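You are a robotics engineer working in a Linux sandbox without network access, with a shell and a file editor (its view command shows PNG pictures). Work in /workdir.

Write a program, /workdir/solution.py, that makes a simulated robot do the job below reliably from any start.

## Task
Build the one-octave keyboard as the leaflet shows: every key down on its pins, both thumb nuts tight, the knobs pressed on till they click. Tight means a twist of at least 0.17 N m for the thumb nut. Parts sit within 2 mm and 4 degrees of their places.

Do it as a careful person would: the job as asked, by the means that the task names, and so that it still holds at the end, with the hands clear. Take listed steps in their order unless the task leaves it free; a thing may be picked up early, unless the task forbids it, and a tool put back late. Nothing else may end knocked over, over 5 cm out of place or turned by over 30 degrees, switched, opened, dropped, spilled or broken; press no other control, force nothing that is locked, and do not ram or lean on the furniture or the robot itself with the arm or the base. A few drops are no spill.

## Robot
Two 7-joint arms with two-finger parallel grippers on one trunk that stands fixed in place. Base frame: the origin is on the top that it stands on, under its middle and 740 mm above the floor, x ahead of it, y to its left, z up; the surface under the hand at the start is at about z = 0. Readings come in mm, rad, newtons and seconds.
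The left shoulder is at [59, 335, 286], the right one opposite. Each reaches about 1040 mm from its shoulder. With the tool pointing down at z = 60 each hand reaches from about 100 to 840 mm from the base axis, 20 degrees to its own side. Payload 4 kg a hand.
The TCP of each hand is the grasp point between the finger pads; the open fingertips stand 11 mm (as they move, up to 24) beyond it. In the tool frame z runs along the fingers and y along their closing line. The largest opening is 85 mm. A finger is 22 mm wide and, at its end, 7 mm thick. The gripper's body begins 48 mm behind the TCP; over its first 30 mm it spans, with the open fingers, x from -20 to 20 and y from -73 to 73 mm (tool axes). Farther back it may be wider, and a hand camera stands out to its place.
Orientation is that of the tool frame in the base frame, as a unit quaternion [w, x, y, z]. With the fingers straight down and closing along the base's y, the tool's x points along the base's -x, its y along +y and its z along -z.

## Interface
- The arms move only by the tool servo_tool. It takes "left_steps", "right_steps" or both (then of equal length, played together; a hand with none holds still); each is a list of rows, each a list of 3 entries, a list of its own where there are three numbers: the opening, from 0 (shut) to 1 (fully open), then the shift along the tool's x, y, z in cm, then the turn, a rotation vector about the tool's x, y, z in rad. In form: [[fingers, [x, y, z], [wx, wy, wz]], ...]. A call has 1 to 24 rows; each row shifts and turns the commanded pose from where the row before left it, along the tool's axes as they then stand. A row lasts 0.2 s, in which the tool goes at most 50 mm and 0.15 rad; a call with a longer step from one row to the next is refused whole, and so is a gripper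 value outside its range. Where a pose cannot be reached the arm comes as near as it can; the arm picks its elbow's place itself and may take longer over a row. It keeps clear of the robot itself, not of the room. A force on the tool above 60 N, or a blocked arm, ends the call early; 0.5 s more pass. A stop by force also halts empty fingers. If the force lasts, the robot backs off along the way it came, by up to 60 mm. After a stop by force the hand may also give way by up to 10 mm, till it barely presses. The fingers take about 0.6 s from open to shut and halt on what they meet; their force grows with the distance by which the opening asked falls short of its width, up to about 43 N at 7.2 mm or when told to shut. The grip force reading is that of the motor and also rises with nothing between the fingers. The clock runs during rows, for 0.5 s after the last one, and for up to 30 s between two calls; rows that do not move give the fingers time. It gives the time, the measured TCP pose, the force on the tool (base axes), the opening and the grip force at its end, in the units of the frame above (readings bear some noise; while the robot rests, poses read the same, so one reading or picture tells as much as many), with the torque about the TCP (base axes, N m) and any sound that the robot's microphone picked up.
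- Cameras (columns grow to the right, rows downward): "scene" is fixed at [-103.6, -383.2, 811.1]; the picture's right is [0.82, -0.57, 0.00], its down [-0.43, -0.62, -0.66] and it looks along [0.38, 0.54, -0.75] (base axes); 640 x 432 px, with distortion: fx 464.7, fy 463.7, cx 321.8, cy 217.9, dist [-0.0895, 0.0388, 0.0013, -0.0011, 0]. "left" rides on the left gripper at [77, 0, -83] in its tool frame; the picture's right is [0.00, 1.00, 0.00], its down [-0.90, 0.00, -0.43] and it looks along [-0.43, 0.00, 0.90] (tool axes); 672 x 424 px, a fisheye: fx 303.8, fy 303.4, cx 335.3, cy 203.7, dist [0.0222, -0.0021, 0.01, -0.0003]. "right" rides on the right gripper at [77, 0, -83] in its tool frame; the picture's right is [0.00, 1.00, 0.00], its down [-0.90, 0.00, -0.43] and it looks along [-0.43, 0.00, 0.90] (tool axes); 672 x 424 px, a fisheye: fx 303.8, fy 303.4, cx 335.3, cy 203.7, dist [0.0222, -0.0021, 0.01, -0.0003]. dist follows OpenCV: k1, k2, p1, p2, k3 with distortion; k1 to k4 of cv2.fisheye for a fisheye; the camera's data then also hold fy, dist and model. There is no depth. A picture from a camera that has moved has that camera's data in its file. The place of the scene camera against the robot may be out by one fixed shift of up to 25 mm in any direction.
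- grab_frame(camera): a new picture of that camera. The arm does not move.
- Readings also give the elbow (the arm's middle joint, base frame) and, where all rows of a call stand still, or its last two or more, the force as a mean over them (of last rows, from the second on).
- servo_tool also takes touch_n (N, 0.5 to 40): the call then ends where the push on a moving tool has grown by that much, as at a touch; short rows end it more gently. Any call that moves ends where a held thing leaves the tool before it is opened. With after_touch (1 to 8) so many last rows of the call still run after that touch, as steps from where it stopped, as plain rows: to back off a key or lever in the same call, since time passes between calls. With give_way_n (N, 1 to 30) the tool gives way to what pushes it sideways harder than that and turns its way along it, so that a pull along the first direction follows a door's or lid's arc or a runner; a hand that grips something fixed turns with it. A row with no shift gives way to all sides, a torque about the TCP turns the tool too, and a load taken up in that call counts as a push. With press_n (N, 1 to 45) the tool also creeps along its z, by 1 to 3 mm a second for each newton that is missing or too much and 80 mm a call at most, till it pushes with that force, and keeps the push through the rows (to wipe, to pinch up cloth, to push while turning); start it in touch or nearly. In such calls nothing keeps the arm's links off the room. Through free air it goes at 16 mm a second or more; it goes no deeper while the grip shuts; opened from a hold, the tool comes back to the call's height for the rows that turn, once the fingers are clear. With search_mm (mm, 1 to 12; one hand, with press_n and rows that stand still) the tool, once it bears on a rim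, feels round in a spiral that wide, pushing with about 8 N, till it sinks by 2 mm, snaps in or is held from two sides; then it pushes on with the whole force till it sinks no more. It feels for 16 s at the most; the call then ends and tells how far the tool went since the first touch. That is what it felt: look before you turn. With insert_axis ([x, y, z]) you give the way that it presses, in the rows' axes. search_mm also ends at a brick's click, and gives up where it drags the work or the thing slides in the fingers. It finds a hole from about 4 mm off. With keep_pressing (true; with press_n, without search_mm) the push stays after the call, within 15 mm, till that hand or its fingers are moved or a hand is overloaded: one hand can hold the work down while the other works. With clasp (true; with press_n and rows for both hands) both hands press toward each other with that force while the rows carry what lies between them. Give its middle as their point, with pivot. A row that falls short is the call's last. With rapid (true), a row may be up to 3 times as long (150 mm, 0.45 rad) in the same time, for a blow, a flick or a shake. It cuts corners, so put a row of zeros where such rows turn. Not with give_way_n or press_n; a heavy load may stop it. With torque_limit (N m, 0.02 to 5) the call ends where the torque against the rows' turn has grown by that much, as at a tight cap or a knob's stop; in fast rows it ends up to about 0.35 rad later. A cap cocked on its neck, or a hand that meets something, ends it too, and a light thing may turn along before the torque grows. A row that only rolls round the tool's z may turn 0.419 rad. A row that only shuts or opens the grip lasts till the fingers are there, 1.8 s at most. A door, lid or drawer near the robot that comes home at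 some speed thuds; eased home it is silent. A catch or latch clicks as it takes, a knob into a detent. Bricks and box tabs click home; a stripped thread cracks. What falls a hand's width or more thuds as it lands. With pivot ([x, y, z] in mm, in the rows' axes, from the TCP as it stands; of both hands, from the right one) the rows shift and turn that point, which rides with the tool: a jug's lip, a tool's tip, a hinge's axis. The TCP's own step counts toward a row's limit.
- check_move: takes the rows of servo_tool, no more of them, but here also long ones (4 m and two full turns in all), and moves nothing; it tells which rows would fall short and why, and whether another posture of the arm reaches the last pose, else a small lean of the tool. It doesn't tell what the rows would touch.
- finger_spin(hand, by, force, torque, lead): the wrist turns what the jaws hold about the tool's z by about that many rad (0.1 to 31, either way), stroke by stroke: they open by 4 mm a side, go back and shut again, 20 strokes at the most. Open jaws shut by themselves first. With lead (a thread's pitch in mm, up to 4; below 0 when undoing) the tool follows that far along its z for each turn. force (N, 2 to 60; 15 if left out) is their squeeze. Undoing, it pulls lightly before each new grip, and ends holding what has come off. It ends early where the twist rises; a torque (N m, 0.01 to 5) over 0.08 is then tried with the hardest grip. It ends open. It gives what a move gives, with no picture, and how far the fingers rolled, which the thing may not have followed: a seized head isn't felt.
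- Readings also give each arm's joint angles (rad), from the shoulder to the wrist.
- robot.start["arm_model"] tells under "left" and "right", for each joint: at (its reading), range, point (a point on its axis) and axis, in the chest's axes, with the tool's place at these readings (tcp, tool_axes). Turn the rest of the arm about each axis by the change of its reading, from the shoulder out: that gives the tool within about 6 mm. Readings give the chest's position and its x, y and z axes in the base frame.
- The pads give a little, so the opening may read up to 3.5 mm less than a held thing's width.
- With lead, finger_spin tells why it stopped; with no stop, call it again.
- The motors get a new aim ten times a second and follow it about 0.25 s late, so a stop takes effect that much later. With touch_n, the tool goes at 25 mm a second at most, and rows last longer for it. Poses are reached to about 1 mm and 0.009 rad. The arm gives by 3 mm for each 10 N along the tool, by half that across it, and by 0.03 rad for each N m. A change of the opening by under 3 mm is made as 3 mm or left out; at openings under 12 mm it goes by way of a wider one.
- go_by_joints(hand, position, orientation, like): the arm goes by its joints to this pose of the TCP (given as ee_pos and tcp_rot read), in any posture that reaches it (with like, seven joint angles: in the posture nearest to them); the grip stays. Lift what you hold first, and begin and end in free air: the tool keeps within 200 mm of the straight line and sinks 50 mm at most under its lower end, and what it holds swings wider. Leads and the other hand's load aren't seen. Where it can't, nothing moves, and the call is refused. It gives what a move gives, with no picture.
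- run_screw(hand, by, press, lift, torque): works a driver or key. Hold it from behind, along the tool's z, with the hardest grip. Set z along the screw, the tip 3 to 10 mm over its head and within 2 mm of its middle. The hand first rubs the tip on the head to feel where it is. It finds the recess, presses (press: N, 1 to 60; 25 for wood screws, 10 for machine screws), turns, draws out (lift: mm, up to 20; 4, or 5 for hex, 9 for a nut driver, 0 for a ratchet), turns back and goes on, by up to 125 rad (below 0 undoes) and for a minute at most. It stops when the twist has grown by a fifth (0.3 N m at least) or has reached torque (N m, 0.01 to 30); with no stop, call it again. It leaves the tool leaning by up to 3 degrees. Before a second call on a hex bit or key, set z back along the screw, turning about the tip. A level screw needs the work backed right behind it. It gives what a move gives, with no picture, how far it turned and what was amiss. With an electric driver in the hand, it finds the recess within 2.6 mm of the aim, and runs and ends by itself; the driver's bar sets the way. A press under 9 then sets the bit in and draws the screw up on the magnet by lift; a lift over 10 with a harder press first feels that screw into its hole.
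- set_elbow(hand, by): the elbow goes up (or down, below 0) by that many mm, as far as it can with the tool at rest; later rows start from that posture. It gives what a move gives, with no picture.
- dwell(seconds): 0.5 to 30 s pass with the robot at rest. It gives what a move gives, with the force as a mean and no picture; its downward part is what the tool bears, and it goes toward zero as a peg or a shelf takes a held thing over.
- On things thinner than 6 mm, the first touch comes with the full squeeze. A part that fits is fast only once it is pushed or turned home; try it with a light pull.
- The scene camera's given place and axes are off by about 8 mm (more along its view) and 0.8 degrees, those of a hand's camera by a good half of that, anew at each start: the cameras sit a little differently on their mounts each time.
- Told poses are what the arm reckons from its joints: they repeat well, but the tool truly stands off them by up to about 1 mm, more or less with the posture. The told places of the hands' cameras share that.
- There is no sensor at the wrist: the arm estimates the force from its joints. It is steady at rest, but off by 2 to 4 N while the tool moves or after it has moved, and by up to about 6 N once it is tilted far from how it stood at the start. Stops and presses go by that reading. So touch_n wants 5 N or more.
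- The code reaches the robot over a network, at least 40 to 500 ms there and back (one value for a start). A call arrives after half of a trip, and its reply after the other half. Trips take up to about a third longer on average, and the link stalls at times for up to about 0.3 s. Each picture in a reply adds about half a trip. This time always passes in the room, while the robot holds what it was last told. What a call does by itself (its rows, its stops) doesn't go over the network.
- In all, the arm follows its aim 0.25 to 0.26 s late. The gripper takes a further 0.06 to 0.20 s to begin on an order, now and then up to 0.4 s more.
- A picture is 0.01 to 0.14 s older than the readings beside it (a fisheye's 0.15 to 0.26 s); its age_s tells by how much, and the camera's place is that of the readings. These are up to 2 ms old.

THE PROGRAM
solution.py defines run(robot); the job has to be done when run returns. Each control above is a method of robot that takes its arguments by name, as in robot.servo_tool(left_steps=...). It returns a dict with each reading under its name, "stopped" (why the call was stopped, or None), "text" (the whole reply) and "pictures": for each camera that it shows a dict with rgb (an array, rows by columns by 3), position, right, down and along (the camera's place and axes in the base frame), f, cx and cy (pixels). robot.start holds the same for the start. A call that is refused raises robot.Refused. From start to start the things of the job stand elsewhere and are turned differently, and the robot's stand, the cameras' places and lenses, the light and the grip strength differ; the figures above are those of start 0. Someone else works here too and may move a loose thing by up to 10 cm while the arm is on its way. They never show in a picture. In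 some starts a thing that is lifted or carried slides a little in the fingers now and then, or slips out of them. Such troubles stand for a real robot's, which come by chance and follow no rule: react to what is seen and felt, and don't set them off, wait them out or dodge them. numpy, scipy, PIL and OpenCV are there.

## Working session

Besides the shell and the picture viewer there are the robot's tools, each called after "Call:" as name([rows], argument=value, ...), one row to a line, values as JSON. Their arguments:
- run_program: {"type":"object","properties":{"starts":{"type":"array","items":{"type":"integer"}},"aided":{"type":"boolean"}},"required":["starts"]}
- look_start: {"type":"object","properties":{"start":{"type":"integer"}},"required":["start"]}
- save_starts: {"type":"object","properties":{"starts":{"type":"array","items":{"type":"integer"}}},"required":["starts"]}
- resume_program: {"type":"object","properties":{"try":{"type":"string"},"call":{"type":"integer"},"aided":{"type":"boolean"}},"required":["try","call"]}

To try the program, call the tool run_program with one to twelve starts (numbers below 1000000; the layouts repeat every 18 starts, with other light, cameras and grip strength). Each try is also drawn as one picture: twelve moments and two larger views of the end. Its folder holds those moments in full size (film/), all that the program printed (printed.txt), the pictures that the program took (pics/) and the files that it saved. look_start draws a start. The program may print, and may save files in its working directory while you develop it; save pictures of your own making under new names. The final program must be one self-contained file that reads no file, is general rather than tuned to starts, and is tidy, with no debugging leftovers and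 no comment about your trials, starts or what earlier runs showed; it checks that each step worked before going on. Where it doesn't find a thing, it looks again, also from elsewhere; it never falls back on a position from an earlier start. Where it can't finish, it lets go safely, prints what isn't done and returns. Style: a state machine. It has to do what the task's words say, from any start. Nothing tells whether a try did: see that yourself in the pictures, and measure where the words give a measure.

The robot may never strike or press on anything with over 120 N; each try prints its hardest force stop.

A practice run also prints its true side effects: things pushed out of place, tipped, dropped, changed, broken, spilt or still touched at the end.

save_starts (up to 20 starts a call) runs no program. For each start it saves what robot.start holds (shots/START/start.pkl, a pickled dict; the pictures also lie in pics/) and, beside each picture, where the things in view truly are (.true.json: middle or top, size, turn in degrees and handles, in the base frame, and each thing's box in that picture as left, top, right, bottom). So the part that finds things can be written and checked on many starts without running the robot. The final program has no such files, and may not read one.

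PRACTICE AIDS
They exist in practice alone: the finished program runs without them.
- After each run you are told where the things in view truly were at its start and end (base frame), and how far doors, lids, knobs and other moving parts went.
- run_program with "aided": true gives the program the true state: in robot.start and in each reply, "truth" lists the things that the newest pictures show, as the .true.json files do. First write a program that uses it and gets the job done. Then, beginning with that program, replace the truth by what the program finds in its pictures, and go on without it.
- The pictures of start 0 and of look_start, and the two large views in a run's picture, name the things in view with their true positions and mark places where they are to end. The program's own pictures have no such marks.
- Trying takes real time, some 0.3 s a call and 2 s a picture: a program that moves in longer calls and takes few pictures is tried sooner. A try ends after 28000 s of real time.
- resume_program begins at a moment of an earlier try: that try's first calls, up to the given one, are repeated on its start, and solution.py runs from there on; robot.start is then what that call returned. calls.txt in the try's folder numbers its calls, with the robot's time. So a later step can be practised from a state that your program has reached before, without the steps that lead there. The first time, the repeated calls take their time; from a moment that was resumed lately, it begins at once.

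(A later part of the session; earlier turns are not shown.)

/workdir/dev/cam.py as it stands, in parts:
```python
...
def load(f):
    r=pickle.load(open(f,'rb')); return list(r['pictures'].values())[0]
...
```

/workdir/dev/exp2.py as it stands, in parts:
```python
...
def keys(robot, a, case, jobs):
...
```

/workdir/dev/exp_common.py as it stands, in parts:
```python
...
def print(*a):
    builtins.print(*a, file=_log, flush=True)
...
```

View /workdir/tmp/a.png

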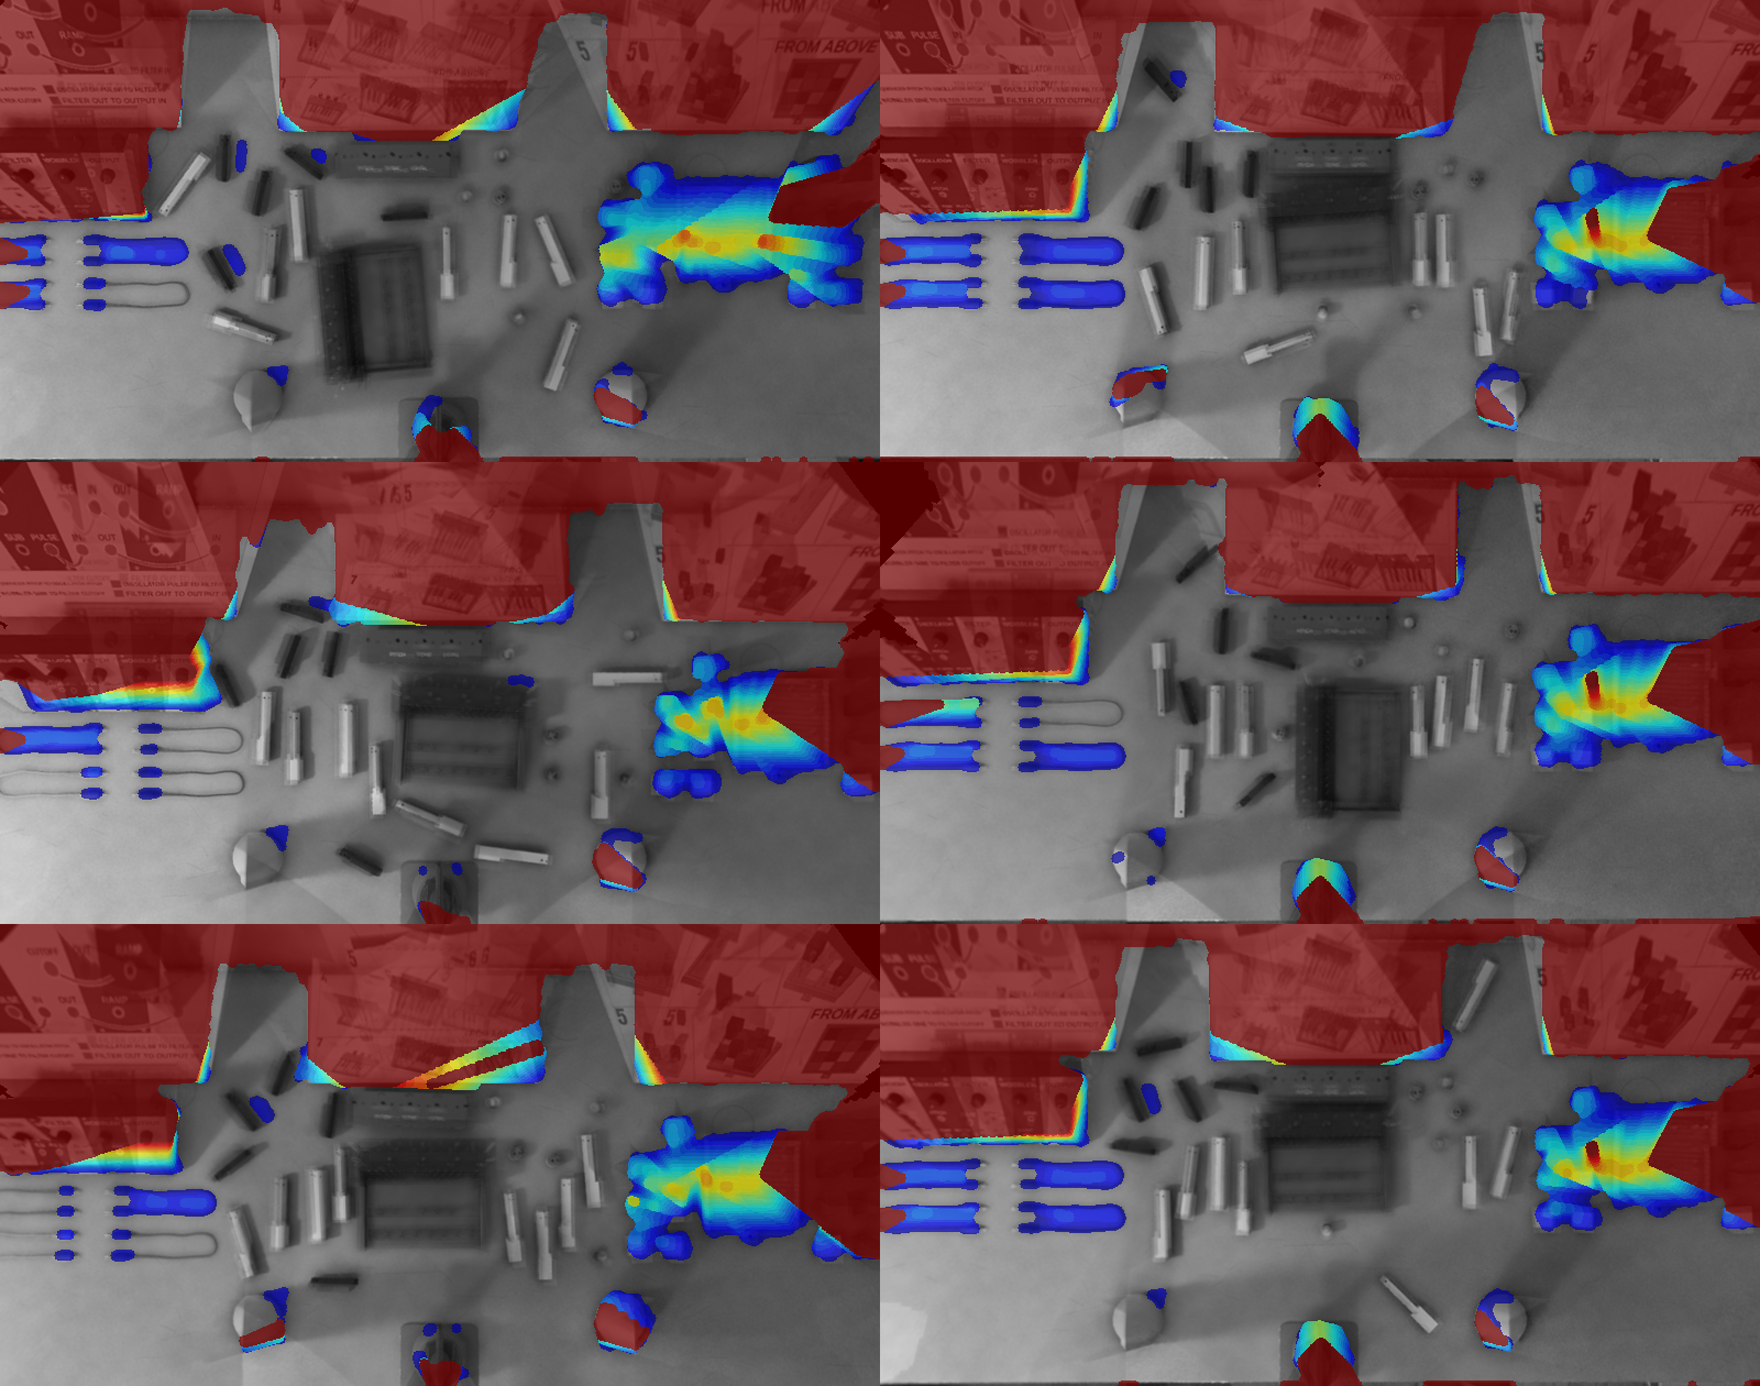

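```bash
cd /workdir; grep -h -B2 -A1 "check" runs/008_start111/log.txt runs/009_start117/log.txt runs/009_start119/log.txt | cut -c1-330 | head -50; python - <<'E'
import pickle,glob
f=sorted(glob.glob('/workdir/shots/*/start.pkl'))[0]
d=pickle.load(open(f,'rb')); print(f, d.keys())
import json
for s in ('left',): print(json.dumps(d['arm_model'][s])[:2500])
E
```

```text
#6 l 6 rows  t=18.2 [180.4, 66.5, 300.8] F [-0.9, -1.4, 0.5] gap 85.0/0 J [ 3.1 -0.5  1.6  1.8  0.3  1.5  2.2] 
#7 look v000
#8 check left hand would fall short: row 2, 3, 4, 5, 6 (row 2: joint 1 at its end (1 is at the shoulder); short by 37.0 mm and 0.087 rad; another posture of the arm reaches the last pose)
#10 l 24 rows  t=24.4 [263.5, 44.8, 300.7] F [-1.1, -1.2, -0.3] gap 85.0/0 J [ 1.6 -0.1  0.6  2.   0.2  1.  -0.7] 
--
#36 r 8 rows  t=50.3 [455.4, -270.3, 300.6] F [0.8, -1.4, -1.9] gap 85.3/0 J [ 2.5 -0.9  1.5  1.4  0.7  1.8  1.9] 
#37 look v010
#38 check right hand would fall short: row 5, 6 (row 5: joint 1 at its end (1 is at the shoulder); short by 3.0 mm and 0.0 rad; another posture of the arm reaches the last pose)
#39 check right hand would fall short: row 15, 16, 17, 18, 19, 20, 21, 22, 23, 24 (row 15: joint 1 at its end (1 is at the shoulder); short by 7.0 mm and 0.122 rad; another posture of the arm reaches the last pose)
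no way to [403.89  -9.63 300.  ]
#41 r 11 rows  t=56.7 [179.3, -67.7, 300.8] F [0.2, -1.5, -0.1] gap 85.3/0 J [ 3.1 -0.5  1.6  1.8  0.3  1.5  2.2] 
#42 look v011
#43 check right hand would fall short: row 4, 5, 6, 7, 8 (row 4: joint 1 at its end (1 is at the shoulder); short by 10.0 mm and 0.035 rad; another posture of the arm reaches the last pose)
#45 r 24 rows  t=63.5 [230.2, -47.8, 252.8] F [-1.4, -0.9, -0.8] gap 85.3/0 J [ 1.9  0.   0.9  2.   0.1  1.  -0.6] 
--
#36 r 8 rows  t=48.2 [455.2, -269.8, 299.8] F [-0.8, -2.6, -0.4] gap 85.1/0 J [ 2.5 -0.9  1.5  1.4  0.7  1.8  1.9] 
#37 look v010
#38 check right hand would fall short: row 5, 6 (row 5: joint 1 at its end (1 is at the shoulder); short by 3.0 mm and 0.0 rad; another posture of the arm reaches the last pose)
#39 check right hand would fall short: row 15, 16, 17, 18, 19, 20, 21, 22, 23, 24 (row 15: joint 1 at its end (1 is at the shoulder); short by 7.0 mm and 0.122 rad; another posture of the arm reaches the last pose)
no way to [403.89  -9.63 300.  ]
#40 check right hand would fall short: row 9 (row 9: joint 1 at its end (1 is at the shoulder); short by 6.0 mm and 0.017 rad; another posture of the arm reaches the last pose)
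#42 r 24 rows  t=55.3 [267.2, -132.4, 299.5] F [0.2, -3.0, -0.9] gap 85.1/0 J [ 1.2 -0.1  0.2  2.   0.3  1.2 -1.6] 
/workdir/shots/0/start.pkl dict_keys(['stopped', 'text', 'clock', 'left_ee_pos', 'left_tcp_rot', 'left_contact_force', 'left_wrist_torque', 'left_finger_gap', 'left_grip_force', 'left_joint angles', 'left_elbow', 'right_ee_pos', 'right_tcp_rot', 'right_contact_force', 'right_wrist_torque', 'right_finger_gap', 'right_grip_force', 'right_joint angles', 'right_elbow', 'chest position', 'chest axes', 'pictures', 'arm_model'])
{"at": [-0.2248, 0.31782, -0.77632, 1.72578, 0.23754, 1.19573, 2.52776], "range": [[-3.05433, 3.05433], [-2.19911, 2.19911], [-3.05433, 3.05433], [0.03491, 2.53073], [-3.05433, 3.05433], [-2.04204, 2.04204], [-3.05433, 3.05433]], "point": [[60.0, 330.0, -128.3], [58.8, 335.2, 0.0], [121.5, 356.1, 199.9], [182.5, 365.4, 401.1], [337.8, 248.2, 326.0], [418.2, 191.3, 287.2], [418.0, 191.2, 119.7]], "axis": [[0.0, 0.0, -1.0], [-0.2229, 0.9748, 0.0], [0.3047, 0.0697, 0.9499], [0.4898, 0.8439, -0.219], [0.7601, -0.5364, -0.3669], [0.5766, 0.8171, 0.0], [-0.0005, 0.0003, -1.0]], "slides": [false, false, false, false, false, false, false], "tcp": [417.9, 191.2, -22.3], "tool_axes": [[-1.0, 0.0007, 0.0005], [0.0007, 1.0, 0.0003], [-0.0005, 0.0003, -1.0]]}
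```

```bash
cd /workdir; cut -c1-200 runs/008_start108/log.txt | grep -v look | head -40; grep -h -A12 "^#.*finger_spin" runs/007_start36/log.txt | head -5; grep -h "spin" runs/007_start36/log.txt | cut -c1-600
```

```text
#2 r 16 rows  t=4.6 [184.9, -647.0, 299.6] F [0.5, 0.8, -0.7] gap 85.1/0 J [-1.   0.1  0.3  1.8 -0.   1.3  2.6] 
#4 l 11 rows  t=7.4 [177.6, 66.0, 299.8] F [-0.4, 0.0, 1.2] gap 85.1/0 J [ 0.3  0.3 -1.   1.7  0.1  1.5  2.5] 
#7 l 8 rows  t=9.8 [405.4, 10.3, 300.4] F [-1.4, 1.3, 0.3] gap 85.1/0 J [ 0.3  0.7 -0.7  1.1  0.2  1.7  2.3] 
#10 l 8 rows  t=12.1 [454.2, 271.1, 299.5] F [0.0, 0.4, 1.8] gap 85.1/0 J [-0.3  0.5 -0.6  1.4  0.1  1.6  2.5] 
#13 l 8 rows  t=14.5 [438.9, 512.7, 301.3] F [-1.4, -0.2, -0.3] gap 85.1/0 J [-0.8  0.5 -0.4  1.3  0.1  1.6  2.7] 
#16 l 8 rows  t=16.8 [222.3, 581.1, 300.7] F [-2.6, 1.4, 0.6] gap 85.1/0 J [-1.2  0.2 -0.2  1.7 -0.1  1.5  2.8] 
#19 l 16 rows  t=20.8 [365.2, 90.7, 144.8] F [-1.8, 0.8, -0.1] gap 85.1/0 J [ 0.1  0.5 -0.8  1.9  0.5  0.9  1.8] 
#22 l 14 rows  t=24.3 [320.1, 115.6, 116.8] F [-1.7, -0.3, 2.1] gap 85.1/0 J [ 0.4  0.4 -0.3  2.1  0.2  0.7  0.4] 
#25 l 14 rows  t=27.9 [294.6, 69.4, 147.4] F [-2.4, -0.5, 1.6] gap 85.1/0 J [ 0.9  0.3  0.   2.1 -0.   0.8 -1.1] 
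#28 l 18 rows  t=33.0 [182.1, 645.4, 303.1] F [-1.4, 1.5, -0.3] gap 85.1/0 J [ 0.7 -0.4  1.5  1.8  0.4  1.4 -0.3] 
#30 r 6 rows  t=35.6 [220.9, -582.7, 300.0] F [2.3, -1.5, -1.4] gap 85.1/0 J [-0.9  0.2  0.2  1.7 -0.1  1.5  2.9] 
#33 r 8 rows  t=37.9 [438.7, -512.8, 300.0] F [0.9, -0.2, -1.0] gap 85.1/0 J [-0.6  0.5 -0.1  1.3 -0.   1.6  2.8] 
#36 r 8 rows  t=40.3 [455.6, -269.8, 299.6] F [1.4, -1.5, -1.2] gap 85.1/0 J [-0.2  0.4 -0.4  1.4  0.   1.6  2.6] 
#39 r 8 rows  t=42.6 [403.6, -9.7, 301.2] F [0.3, 0.8, -0.1] gap 85.1/0 J [ 0.4  0.6 -0.5  1.1  0.1  1.7  2.4] 
#42 r 8 rows  t=45.0 [178.3, -65.2, 300.8] F [0.9, 1.0, -0.5] gap 85.1/0 J [ 0.4  0.2 -0.8  1.7  0.   1.5  2.6] 
#45 r 11 rows  t=47.9 [367.8, 79.2, 148.0] F [0.7, 0.9, 0.8] gap 85.1/0 J [ 0.7  0.7 -0.4  1.5  0.3  1.   2. ] 
#48 r 14 rows  t=51.5 [328.6, 43.5, 116.5] F [2.2, -0.5, -0.8] gap 85.1/0 J [ 0.9  0.6 -0.   1.7  0.   0.8  0.6] 
#51 r 14 rows  t=55.0 [293.2, 82.0, 146.7] F [0.3, -0.5, 0.0] gap 85.1/0 J [ 1.3  0.6  0.4  1.7 -0.3  1.  -0.9] 
```

```bash
cd /workdir; grep -l nut runs/007*/log.txt; grep -A60 "nut0 seen" $(grep -l nut runs/007*/log.txt) | cut -c1-420
```

```text
runs/007_start18/log.txt
nut0 seen [ 529.92 -203.93    0.05] yaw -99.58 rv [-0.  0.] 0.8125 52
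r go t=61.8 (0.9) at [ 530.1 -204.5   80.7] yaw -1.74 err [ 0.2 -0.6 -2.4] [6. 5. 1.] F [-1.2  0.2  0.1] T [0.08, -0.27, -0.08] gap 40.4/0 
r go t=63.1 (0.7) at [ 530.2 -203.9   34. ] yaw -1.74 err [ 0.3  0.  -2.1] [6. 5. 1.] F [-0.1  0.   0.4] T [-0.01, -0.18, 0.03] gap 40.4/0 
r go t=64.4 (0.8) at [ 530.  -204.1   25.7] yaw -1.74 err [ 0.1 -0.2 -2.4] [6. 5. 1.] F [-0.3 -0.5  0.6] T [-0.01, -0.17, 0.06] gap 40.4/0 
r grip t=65.8 (1.8) at [ 530.  -204.1   25.7] yaw -1.74 err [ 0.1 -0.2 -2.4] [6. 5. 1.] F [-0.2 -0.7  0.4] T [0.04, -0.15, 0.13] gap 24.0/33 
r go t=66.8 (1.1) at [ 529.8 -204.    35.6] yaw -1.74 err [-0.1 -0.1 -2.5] [6. 5. 1.] F [-0.7  1.  -0.4] T [-0.17, -0.32, -0.19] gap 24.0/33 
r go t=68.2 (1.5) at [ 529.1 -204.6  128. ] yaw -1.74 err [-0.8 -0.7 -2. ] [6. 5. 1.] F [-1.   0.5  1.1] T [-0.08, -0.38, 0.09] gap 24.0/33 
r go t=71.0 (2.8) at [392.9 -16.2 129.8] yaw -2.75 err [-0.4 -0.4 -0.2] [8. 6. 4.] F [-0.6 -0.2  0. ] T [0.03, -0.12, 0.02] gap 24.0/33 
r go t=72.7 (1.8) at [393.6 -16.1  93.6] yaw -2.75 err [ 0.3 -0.3 -0.7] [8. 4. 2.] F [-0.3  0.2  0.2] T [-0.18, -0.3, -0.06] gap 24.0/32 
nut0 held change [ 0.19  0.01  0.06 -0.01  0.01 -0.  ] 0.82394505 39
nut0 case change [-0.39 -0.19 -0.17  0.76 -0.13 -1.  ] 0.800578 259
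nut0 off [-0.24  0.63 -0.51 -8.77  3.27 -0.84]
r go t=74.3 (1.3) at [393.1 -15.2  89.4] yaw -2.75 err [-0.   0.2 -0.7] [9. 3. 1.] F [-0.7 -0.1  0.3] T [0.11, -0.38, 0.09] gap 24.0/33 
r creep 1.0 t=75.7 (1.7) at [393.  -15.3  86.6] yaw -2.75 err [-0.1  0.1 -0.5] [9. 3. 1.] F [-1.3  1.7 -0.1] T [-0.27, -0.31, -0.05] gap 24.0/32 
r creep 0.0 t=77.1 (1.7) at [393.2 -15.1  86.2] yaw -2.75 err [0.1 0.3 0.1] [11.  4.  1.] F [-1.1  1.1  1. ] T [-0.18, -0.26, 0.08] gap 24.0/33 
r creep -1.0 t=78.5 (2.3) at [393.2 -15.1  86.2] yaw -2.75 err [0.1 0.3 1.1] [9. 3. 1.] F [-1.3  0.8  2.4] T [-0.19, -0.24, 0.08] gap 24.0/33 
r creep -2.0 t=79.9 (1.8) at [393.2 -15.1  86.1] yaw -2.75 err [0.1 0.3 2. ] [9. 3. 1.] F [-1.9  0.3  4.5] T [-0.21, -0.24, 0.08] gap 24.0/33 
r creep -3.0 t=81.2 (1.7) at [393.3 -15.1  86.1] yaw -2.75 err [0.2 0.3 3. ] [9. 3. 1.] F [-2.4 -0.1  6.3] T [-0.2, -0.25, 0.07] gap 24.0/33 
r spin t=143.2 (78.0) at [394.1 -16.1  75.5] yaw 0.21 err [  1.   -0.7 -10.6] [  -20.    -9. -2961.] F [-0.9  0.2  1.7] T [-0.02, -0.21, -0.1] gap 36.0/0 ['fingers rolled: 15.882', 'strokes: 6']
r spin t=213.8 (96.6) at [394.  -15.9  72.8] yaw 0.21 err [  0.9  -0.5 -13.3] [  -20.   -21. -2955.] F [-1.   0.5  0.8] T [-0.13, -0.27, -0.06] gap 34.0/0 ['fingers rolled: 15.708', 'strokes: 6']
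r spin t=263.9 (70.6) at [392.9 -15.8  71.9] yaw 3.34 err [ -0.2  -0.4 -14.2] [-14.  12. 193.] F [-0.6  0.4 -0.3] T [0.04, -0.38, 0.06] gap 34.0/0 ['fingers rolled: 7.191', 'strokes: 5', 'stopped: the twist at the wrist rose to the torque asked for']
r spin t=276.1 (16.1) at [393.6 -15.8  72. ] yaw 3.14 err [  0.5  -0.4 -14.1] [-10.  11. 393.] F [-0.9  1.1 -0.3] T [-0.12, -0.25, 0.11] gap 34.0/0 ['fingers rolled: 0.035', 'strokes: 2', 'stopped: the twist at the wrist rose to the torque asked for']
r grip t=278.1 (1.1) at [393.6 -15.8  72. ] yaw 3.14 err [0. 0. 0.] [0. 0. 0.] F [-1.   1.2 -0.3] T [-0.14, -0.27, 0.11] gap 40.0/0 
check [393.6 -15.8 122. ] {'stopped': None, 'text': 'right hand would fall short: row 9, 10, 11, 12, 13, 14, 15 (row 9: joint 7 at its end (1 is at the shoulder); short by 3.0 mm and 0.349 rad; another posture of the arm reaches the last pose)', 'right hand would fall short': 'row 9, 10, 11, 12, 13, 14, 15 (row 9: joint 7 at its end (1 is at the shoulder); short by 3.0 mm and 0.349 rad; another posture of the arm rea
nut0 after [96.07 64.   46.67] 0.5465626
check [393.6 -15.8 172. ] {'stopped': None, 'text': 'right hand would fall short: row 9, 10, 11, 12, 13, 14, 15 (row 9: joint 6, 7 at its end (1 is at the shoulder); short by 5.0 mm and 0.332 rad; another posture of the arm reaches the last pose)', 'right hand would fall short': 'row 9, 10, 11, 12, 13, 14, 15 (row 9: joint 6, 7 at its end (1 is at the shoulder); short by 5.0 mm and 0.332 rad; another posture of the a
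```

```bash
cd /workdir; grep -A34 "knob0 seen" runs/007_start18/log.txt | cut -c1-260; grep -A22 "knob2 seen" runs/007_start18/log.txt | cut -c1-260
```

```text
(no output)
```

```bash
cd /workdir; f=$(grep -l knob runs/007*/log.txt); grep -A26 "knob0 seen" $f | cut -c1-210 | tail -18; grep -A20 "knob2 seen" $f | cut -c1-260 | tail -14; ls $(dirname $f) | tr '\n' ' '; ls runs/007_start18 | tr '\n' ' '
```

```text
knob0 held change [-0.13  0.17 -0.11 -0.02  0.03 -0.  ] 0.93505424 60
knob0 case change [ 0.1   0.08 -0.02  0.26 -0.04 -1.44] 0.8585709 398
knob0 off [ 0.    0.63 -2.47  0.97 -2.44  0.57]
l go t=48.2 (1.4) at [393.2  80.1  88.1] yaw 0.95 err [-0.5  0.3 -2.5] [-3. -3. -1.] F [-0.5  0.2  0.2] T [-0.02, -0.1, 0.11] gap 19.6/35 
l creep -10.0 t=49.6 (1.4) at [394.   79.8  75.7] yaw 0.95 err [ 0.3 -0.  -0.9] [-1. -2. -1.] F [0.2 0.6 2.2] T [-0.04, -0.06, 0.17] gap 19.6/35 
l creep -14.0 t=50.9 (2.1) at [394.1  79.6  75.5] yaw 0.95 err [ 0.4 -0.2  2.9] [-2. -5. -1.] F [-1.5  2.1 10.7] T [0.0, -0.02, 0.18] gap 19.6/35 
l creep -17.0 t=52.3 (1.6) at [393.7  80.   74.5] yaw 0.95 err [-0.   0.2  4.9] [-0. -4. -1.] F [-4.   3.8 16.5] T [-0.12, -0.09, 0.08] gap 19.6/35 ['heard: snap']
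l creep -19.0 t=53.6 (1.5) at [393.7  80.   74.3] yaw 0.95 err [-0.   0.2  6.7] [ 1. -6. -1.] F [-4.8  4.5 20.5] T [-0.07, -0.05, 0.09] gap 19.6/35 
l creep -21.0 t=54.9 (1.5) at [393.7  79.9  72.7] yaw 0.95 err [-0.   0.1  7.1] [ 1. -6. -1.] F [-5.6  3.8 20.5] T [0.11, -0.13, 0.19] gap 19.6/35 
l creep -23.0 t=56.2 (2.4) at [393.8  79.8  70.9] yaw 0.95 err [ 0.1 -0.   7.3] [ 1. -6. -1.] F [-4.8  3.7 20.9] T [0.09, 0.01, 0.22] gap 19.6/35 
l creep -25.0 t=57.5 (1.8) at [393.8  79.8  70.7] yaw 0.95 err [ 0.1 -0.   9.1] [ 3. -5. -1.] F [-5.7  4.5 25. ] T [0.08, 0.0, 0.21] gap 19.6/34 
l creep -27.0 t=58.8 (1.7) at [393.8  79.8  70.6] yaw 0.95 err [ 0.1 -0.  11. ] [ 0. -9.  0.] F [-6.5  5.3 29.4] T [0.12, 0.04, 0.21] gap 19.6/35 
l creep -29.0 t=60.2 (1.5) at [393.8  79.7  65.9] yaw 0.95 err [ 0.1 -0.1  8.3] [ 1. -6. -1.] F [-5.4  4.8 23.7] T [-0.01, 0.11, 0.1] gap 19.6/35 
l creep -31.0 t=61.5 (2.4) at [393.8  79.6  65.7] yaw 0.95 err [ 0.1 -0.2 10.1] [ 0. -9. -1.] F [-6.3  5.5 27.6] T [0.0, 0.11, 0.11] gap 19.6/35 
l grip t=63.4 (1.4) at [393.6  79.8  65.6] yaw 0.95 err [-0.1 -0.  10. ] [ 1. -6. -1.] F [-0.8  0.5 -0.1] T [-0.01, -0.06, 0.1] gap 40.0/0 
l go t=65.0 (1.0) at [393.6  79.8 103.3] yaw 0.95 err [-0.1 -0.  -2.3] [-3.  1. -1.] F [-0.9 -0.2 -0.3] T [0.11, -0.04, 0.15] gap 40.0/0 
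knob0 after [-0.1  63.81 48.72] 0.954023
l go t=66.5 (0.8) at [393.4  79.7 147.5] yaw 0.95 err [-0.3 -0.1 -2.5] [2. 1. 0.] F [ 0.1  0.9 -0.1] T [-0.16, -0.01, 0.07] gap 40.0/0 
l go t=105.8 (2.8) at [392.9 126.9 129.9] yaw 1.05 err [-0.6  0.7 -0.1] [ 1. -2.  1.] F [0.3 0.  0.3] T [-0.07, -0.04, 0.11] gap 19.6/34 
l go t=107.3 (1.7) at [393.8 126.4  97. ] yaw 1.05 err [0.3 0.2 0.1] [-1. -3.  1.] F [-0.5 -0.6  1. ] T [0.11, -0.04, 0.18] gap 19.6/35 
knob2 held change [-0.16  0.26 -0.02 -0.04  0.01 -0.  ] 0.8847116 57
knob2 case change [-0.43  0.04 -0.21  0.03  0.11 -0.34] 0.77864975 254
knob2 off [-0.09 -0.05  0.33  0.68 -2.56 -0.53]
l go t=108.8 (1.3) at [394.  126.1  92.4] yaw 1.05 err [ 0.2 -0.5 -0.3] [-1. -3.  1.] F [ 0.  -1.7  0.4] T [0.25, -0.04, 0.08] gap 19.6/35 
l go t=110.2 (1.7) at [393.6 126.7  77.5] yaw 1.05 err [-0.2  0.1  0.8] [-1. -3.  1.] F [-1.7 -1.3  2.5] T [0.22, -0.2, 0.09] gap 19.6/35 
l grip t=111.5 (2.1) at [393.5 126.8  76.4] yaw 1.05 err [-0.3  0.2 -0.3] [-1. -3.  1.] F [-1.7  0.   1.2] T [0.08, -0.23, 0.11] gap 40.4/0 
l go t=112.4 (0.9) at [394.2 127.  106.7] yaw 1.05 err [0.4 0.4 0. ] [ 1. -2.  1.] F [-1.   0.6 -0.7] T [0.02, -0.13, 0.08] gap 40.4/0 
l go t=113.7 (1.0) at [393.9 126.5 106.6] yaw 1.05 err [ 0.   0.5 -0.1] [ 0. -4.  1.] F [-0.7  0.1 -0.7] T [0.08, -0.13, 0.05] gap 0.0/23 
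l go t=114.6 (0.9) at [394.  126.6  97.7] yaw 1.05 err [ 0.1  0.6 -0.1] [ 0. -4.  1.] F [ 0.  -0.8 -0.2] T [0.16, 0.01, 0.12] gap 0.0/24 
l press knob2 t=116.6 (2.5) at [394.6 125.5  89. ] yaw 1.05 err [ 0.7 -0.5 15.2] [ 4. -7.  5.] F [-0.5 -0.6  2.1] T [0.13, 0.0, 0.11] gap 0.0/25 ['heard: snap', "stopped in row 1 (left hand): the force on the tool changed by as much as was asked; the commanded
l rest t=117.9 (2.1) at [394.2 126.5  89.4] yaw 1.05 err [0.3 0.5 0.4] [2. 1. 2.] F [-0.2 -0.7 -0.7] T [0.18, 0.03, 0.08] gap 0.0/24 
   tip-spot 1.471511646986606
calls.txt film film.png knob0_after.pkl knob0_down.pkl knob0_hover0.pkl knob0_hover0_fit.pkl knob0_pick.pkl knob1_after.pkl knob1_down.pkl knob1_hover0.pkl knob1_hover0_fit.pkl knob1_pick.pkl knob2_after.pkl knob2_down.pkl knob2_hover0.pkl knob2_hover0_fit.pkl knob2_pick.pkl lc0.pkl lc1.pkl lc2.pkl log.txt mount_l.pkl pics printed.txt solution.py calls.txt film film.png log.txt mount_r.pkl nut0_after.pkl nut0_down.pkl nut0_hover0.pkl nut0_hover0_fit.pkl nut0_pick.pkl nut0_spun0.pkl nut0_spun1.pkl nut0_spun2.pkl nut0_spun3.pkl panel_after.pkl panel_down.pkl panel_hover0.pkl panel_hover0_fit.pkl panel_pick.pkl pics printed.txt rc0.pkl rc1.pkl rc2.pkl solution.py 
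```

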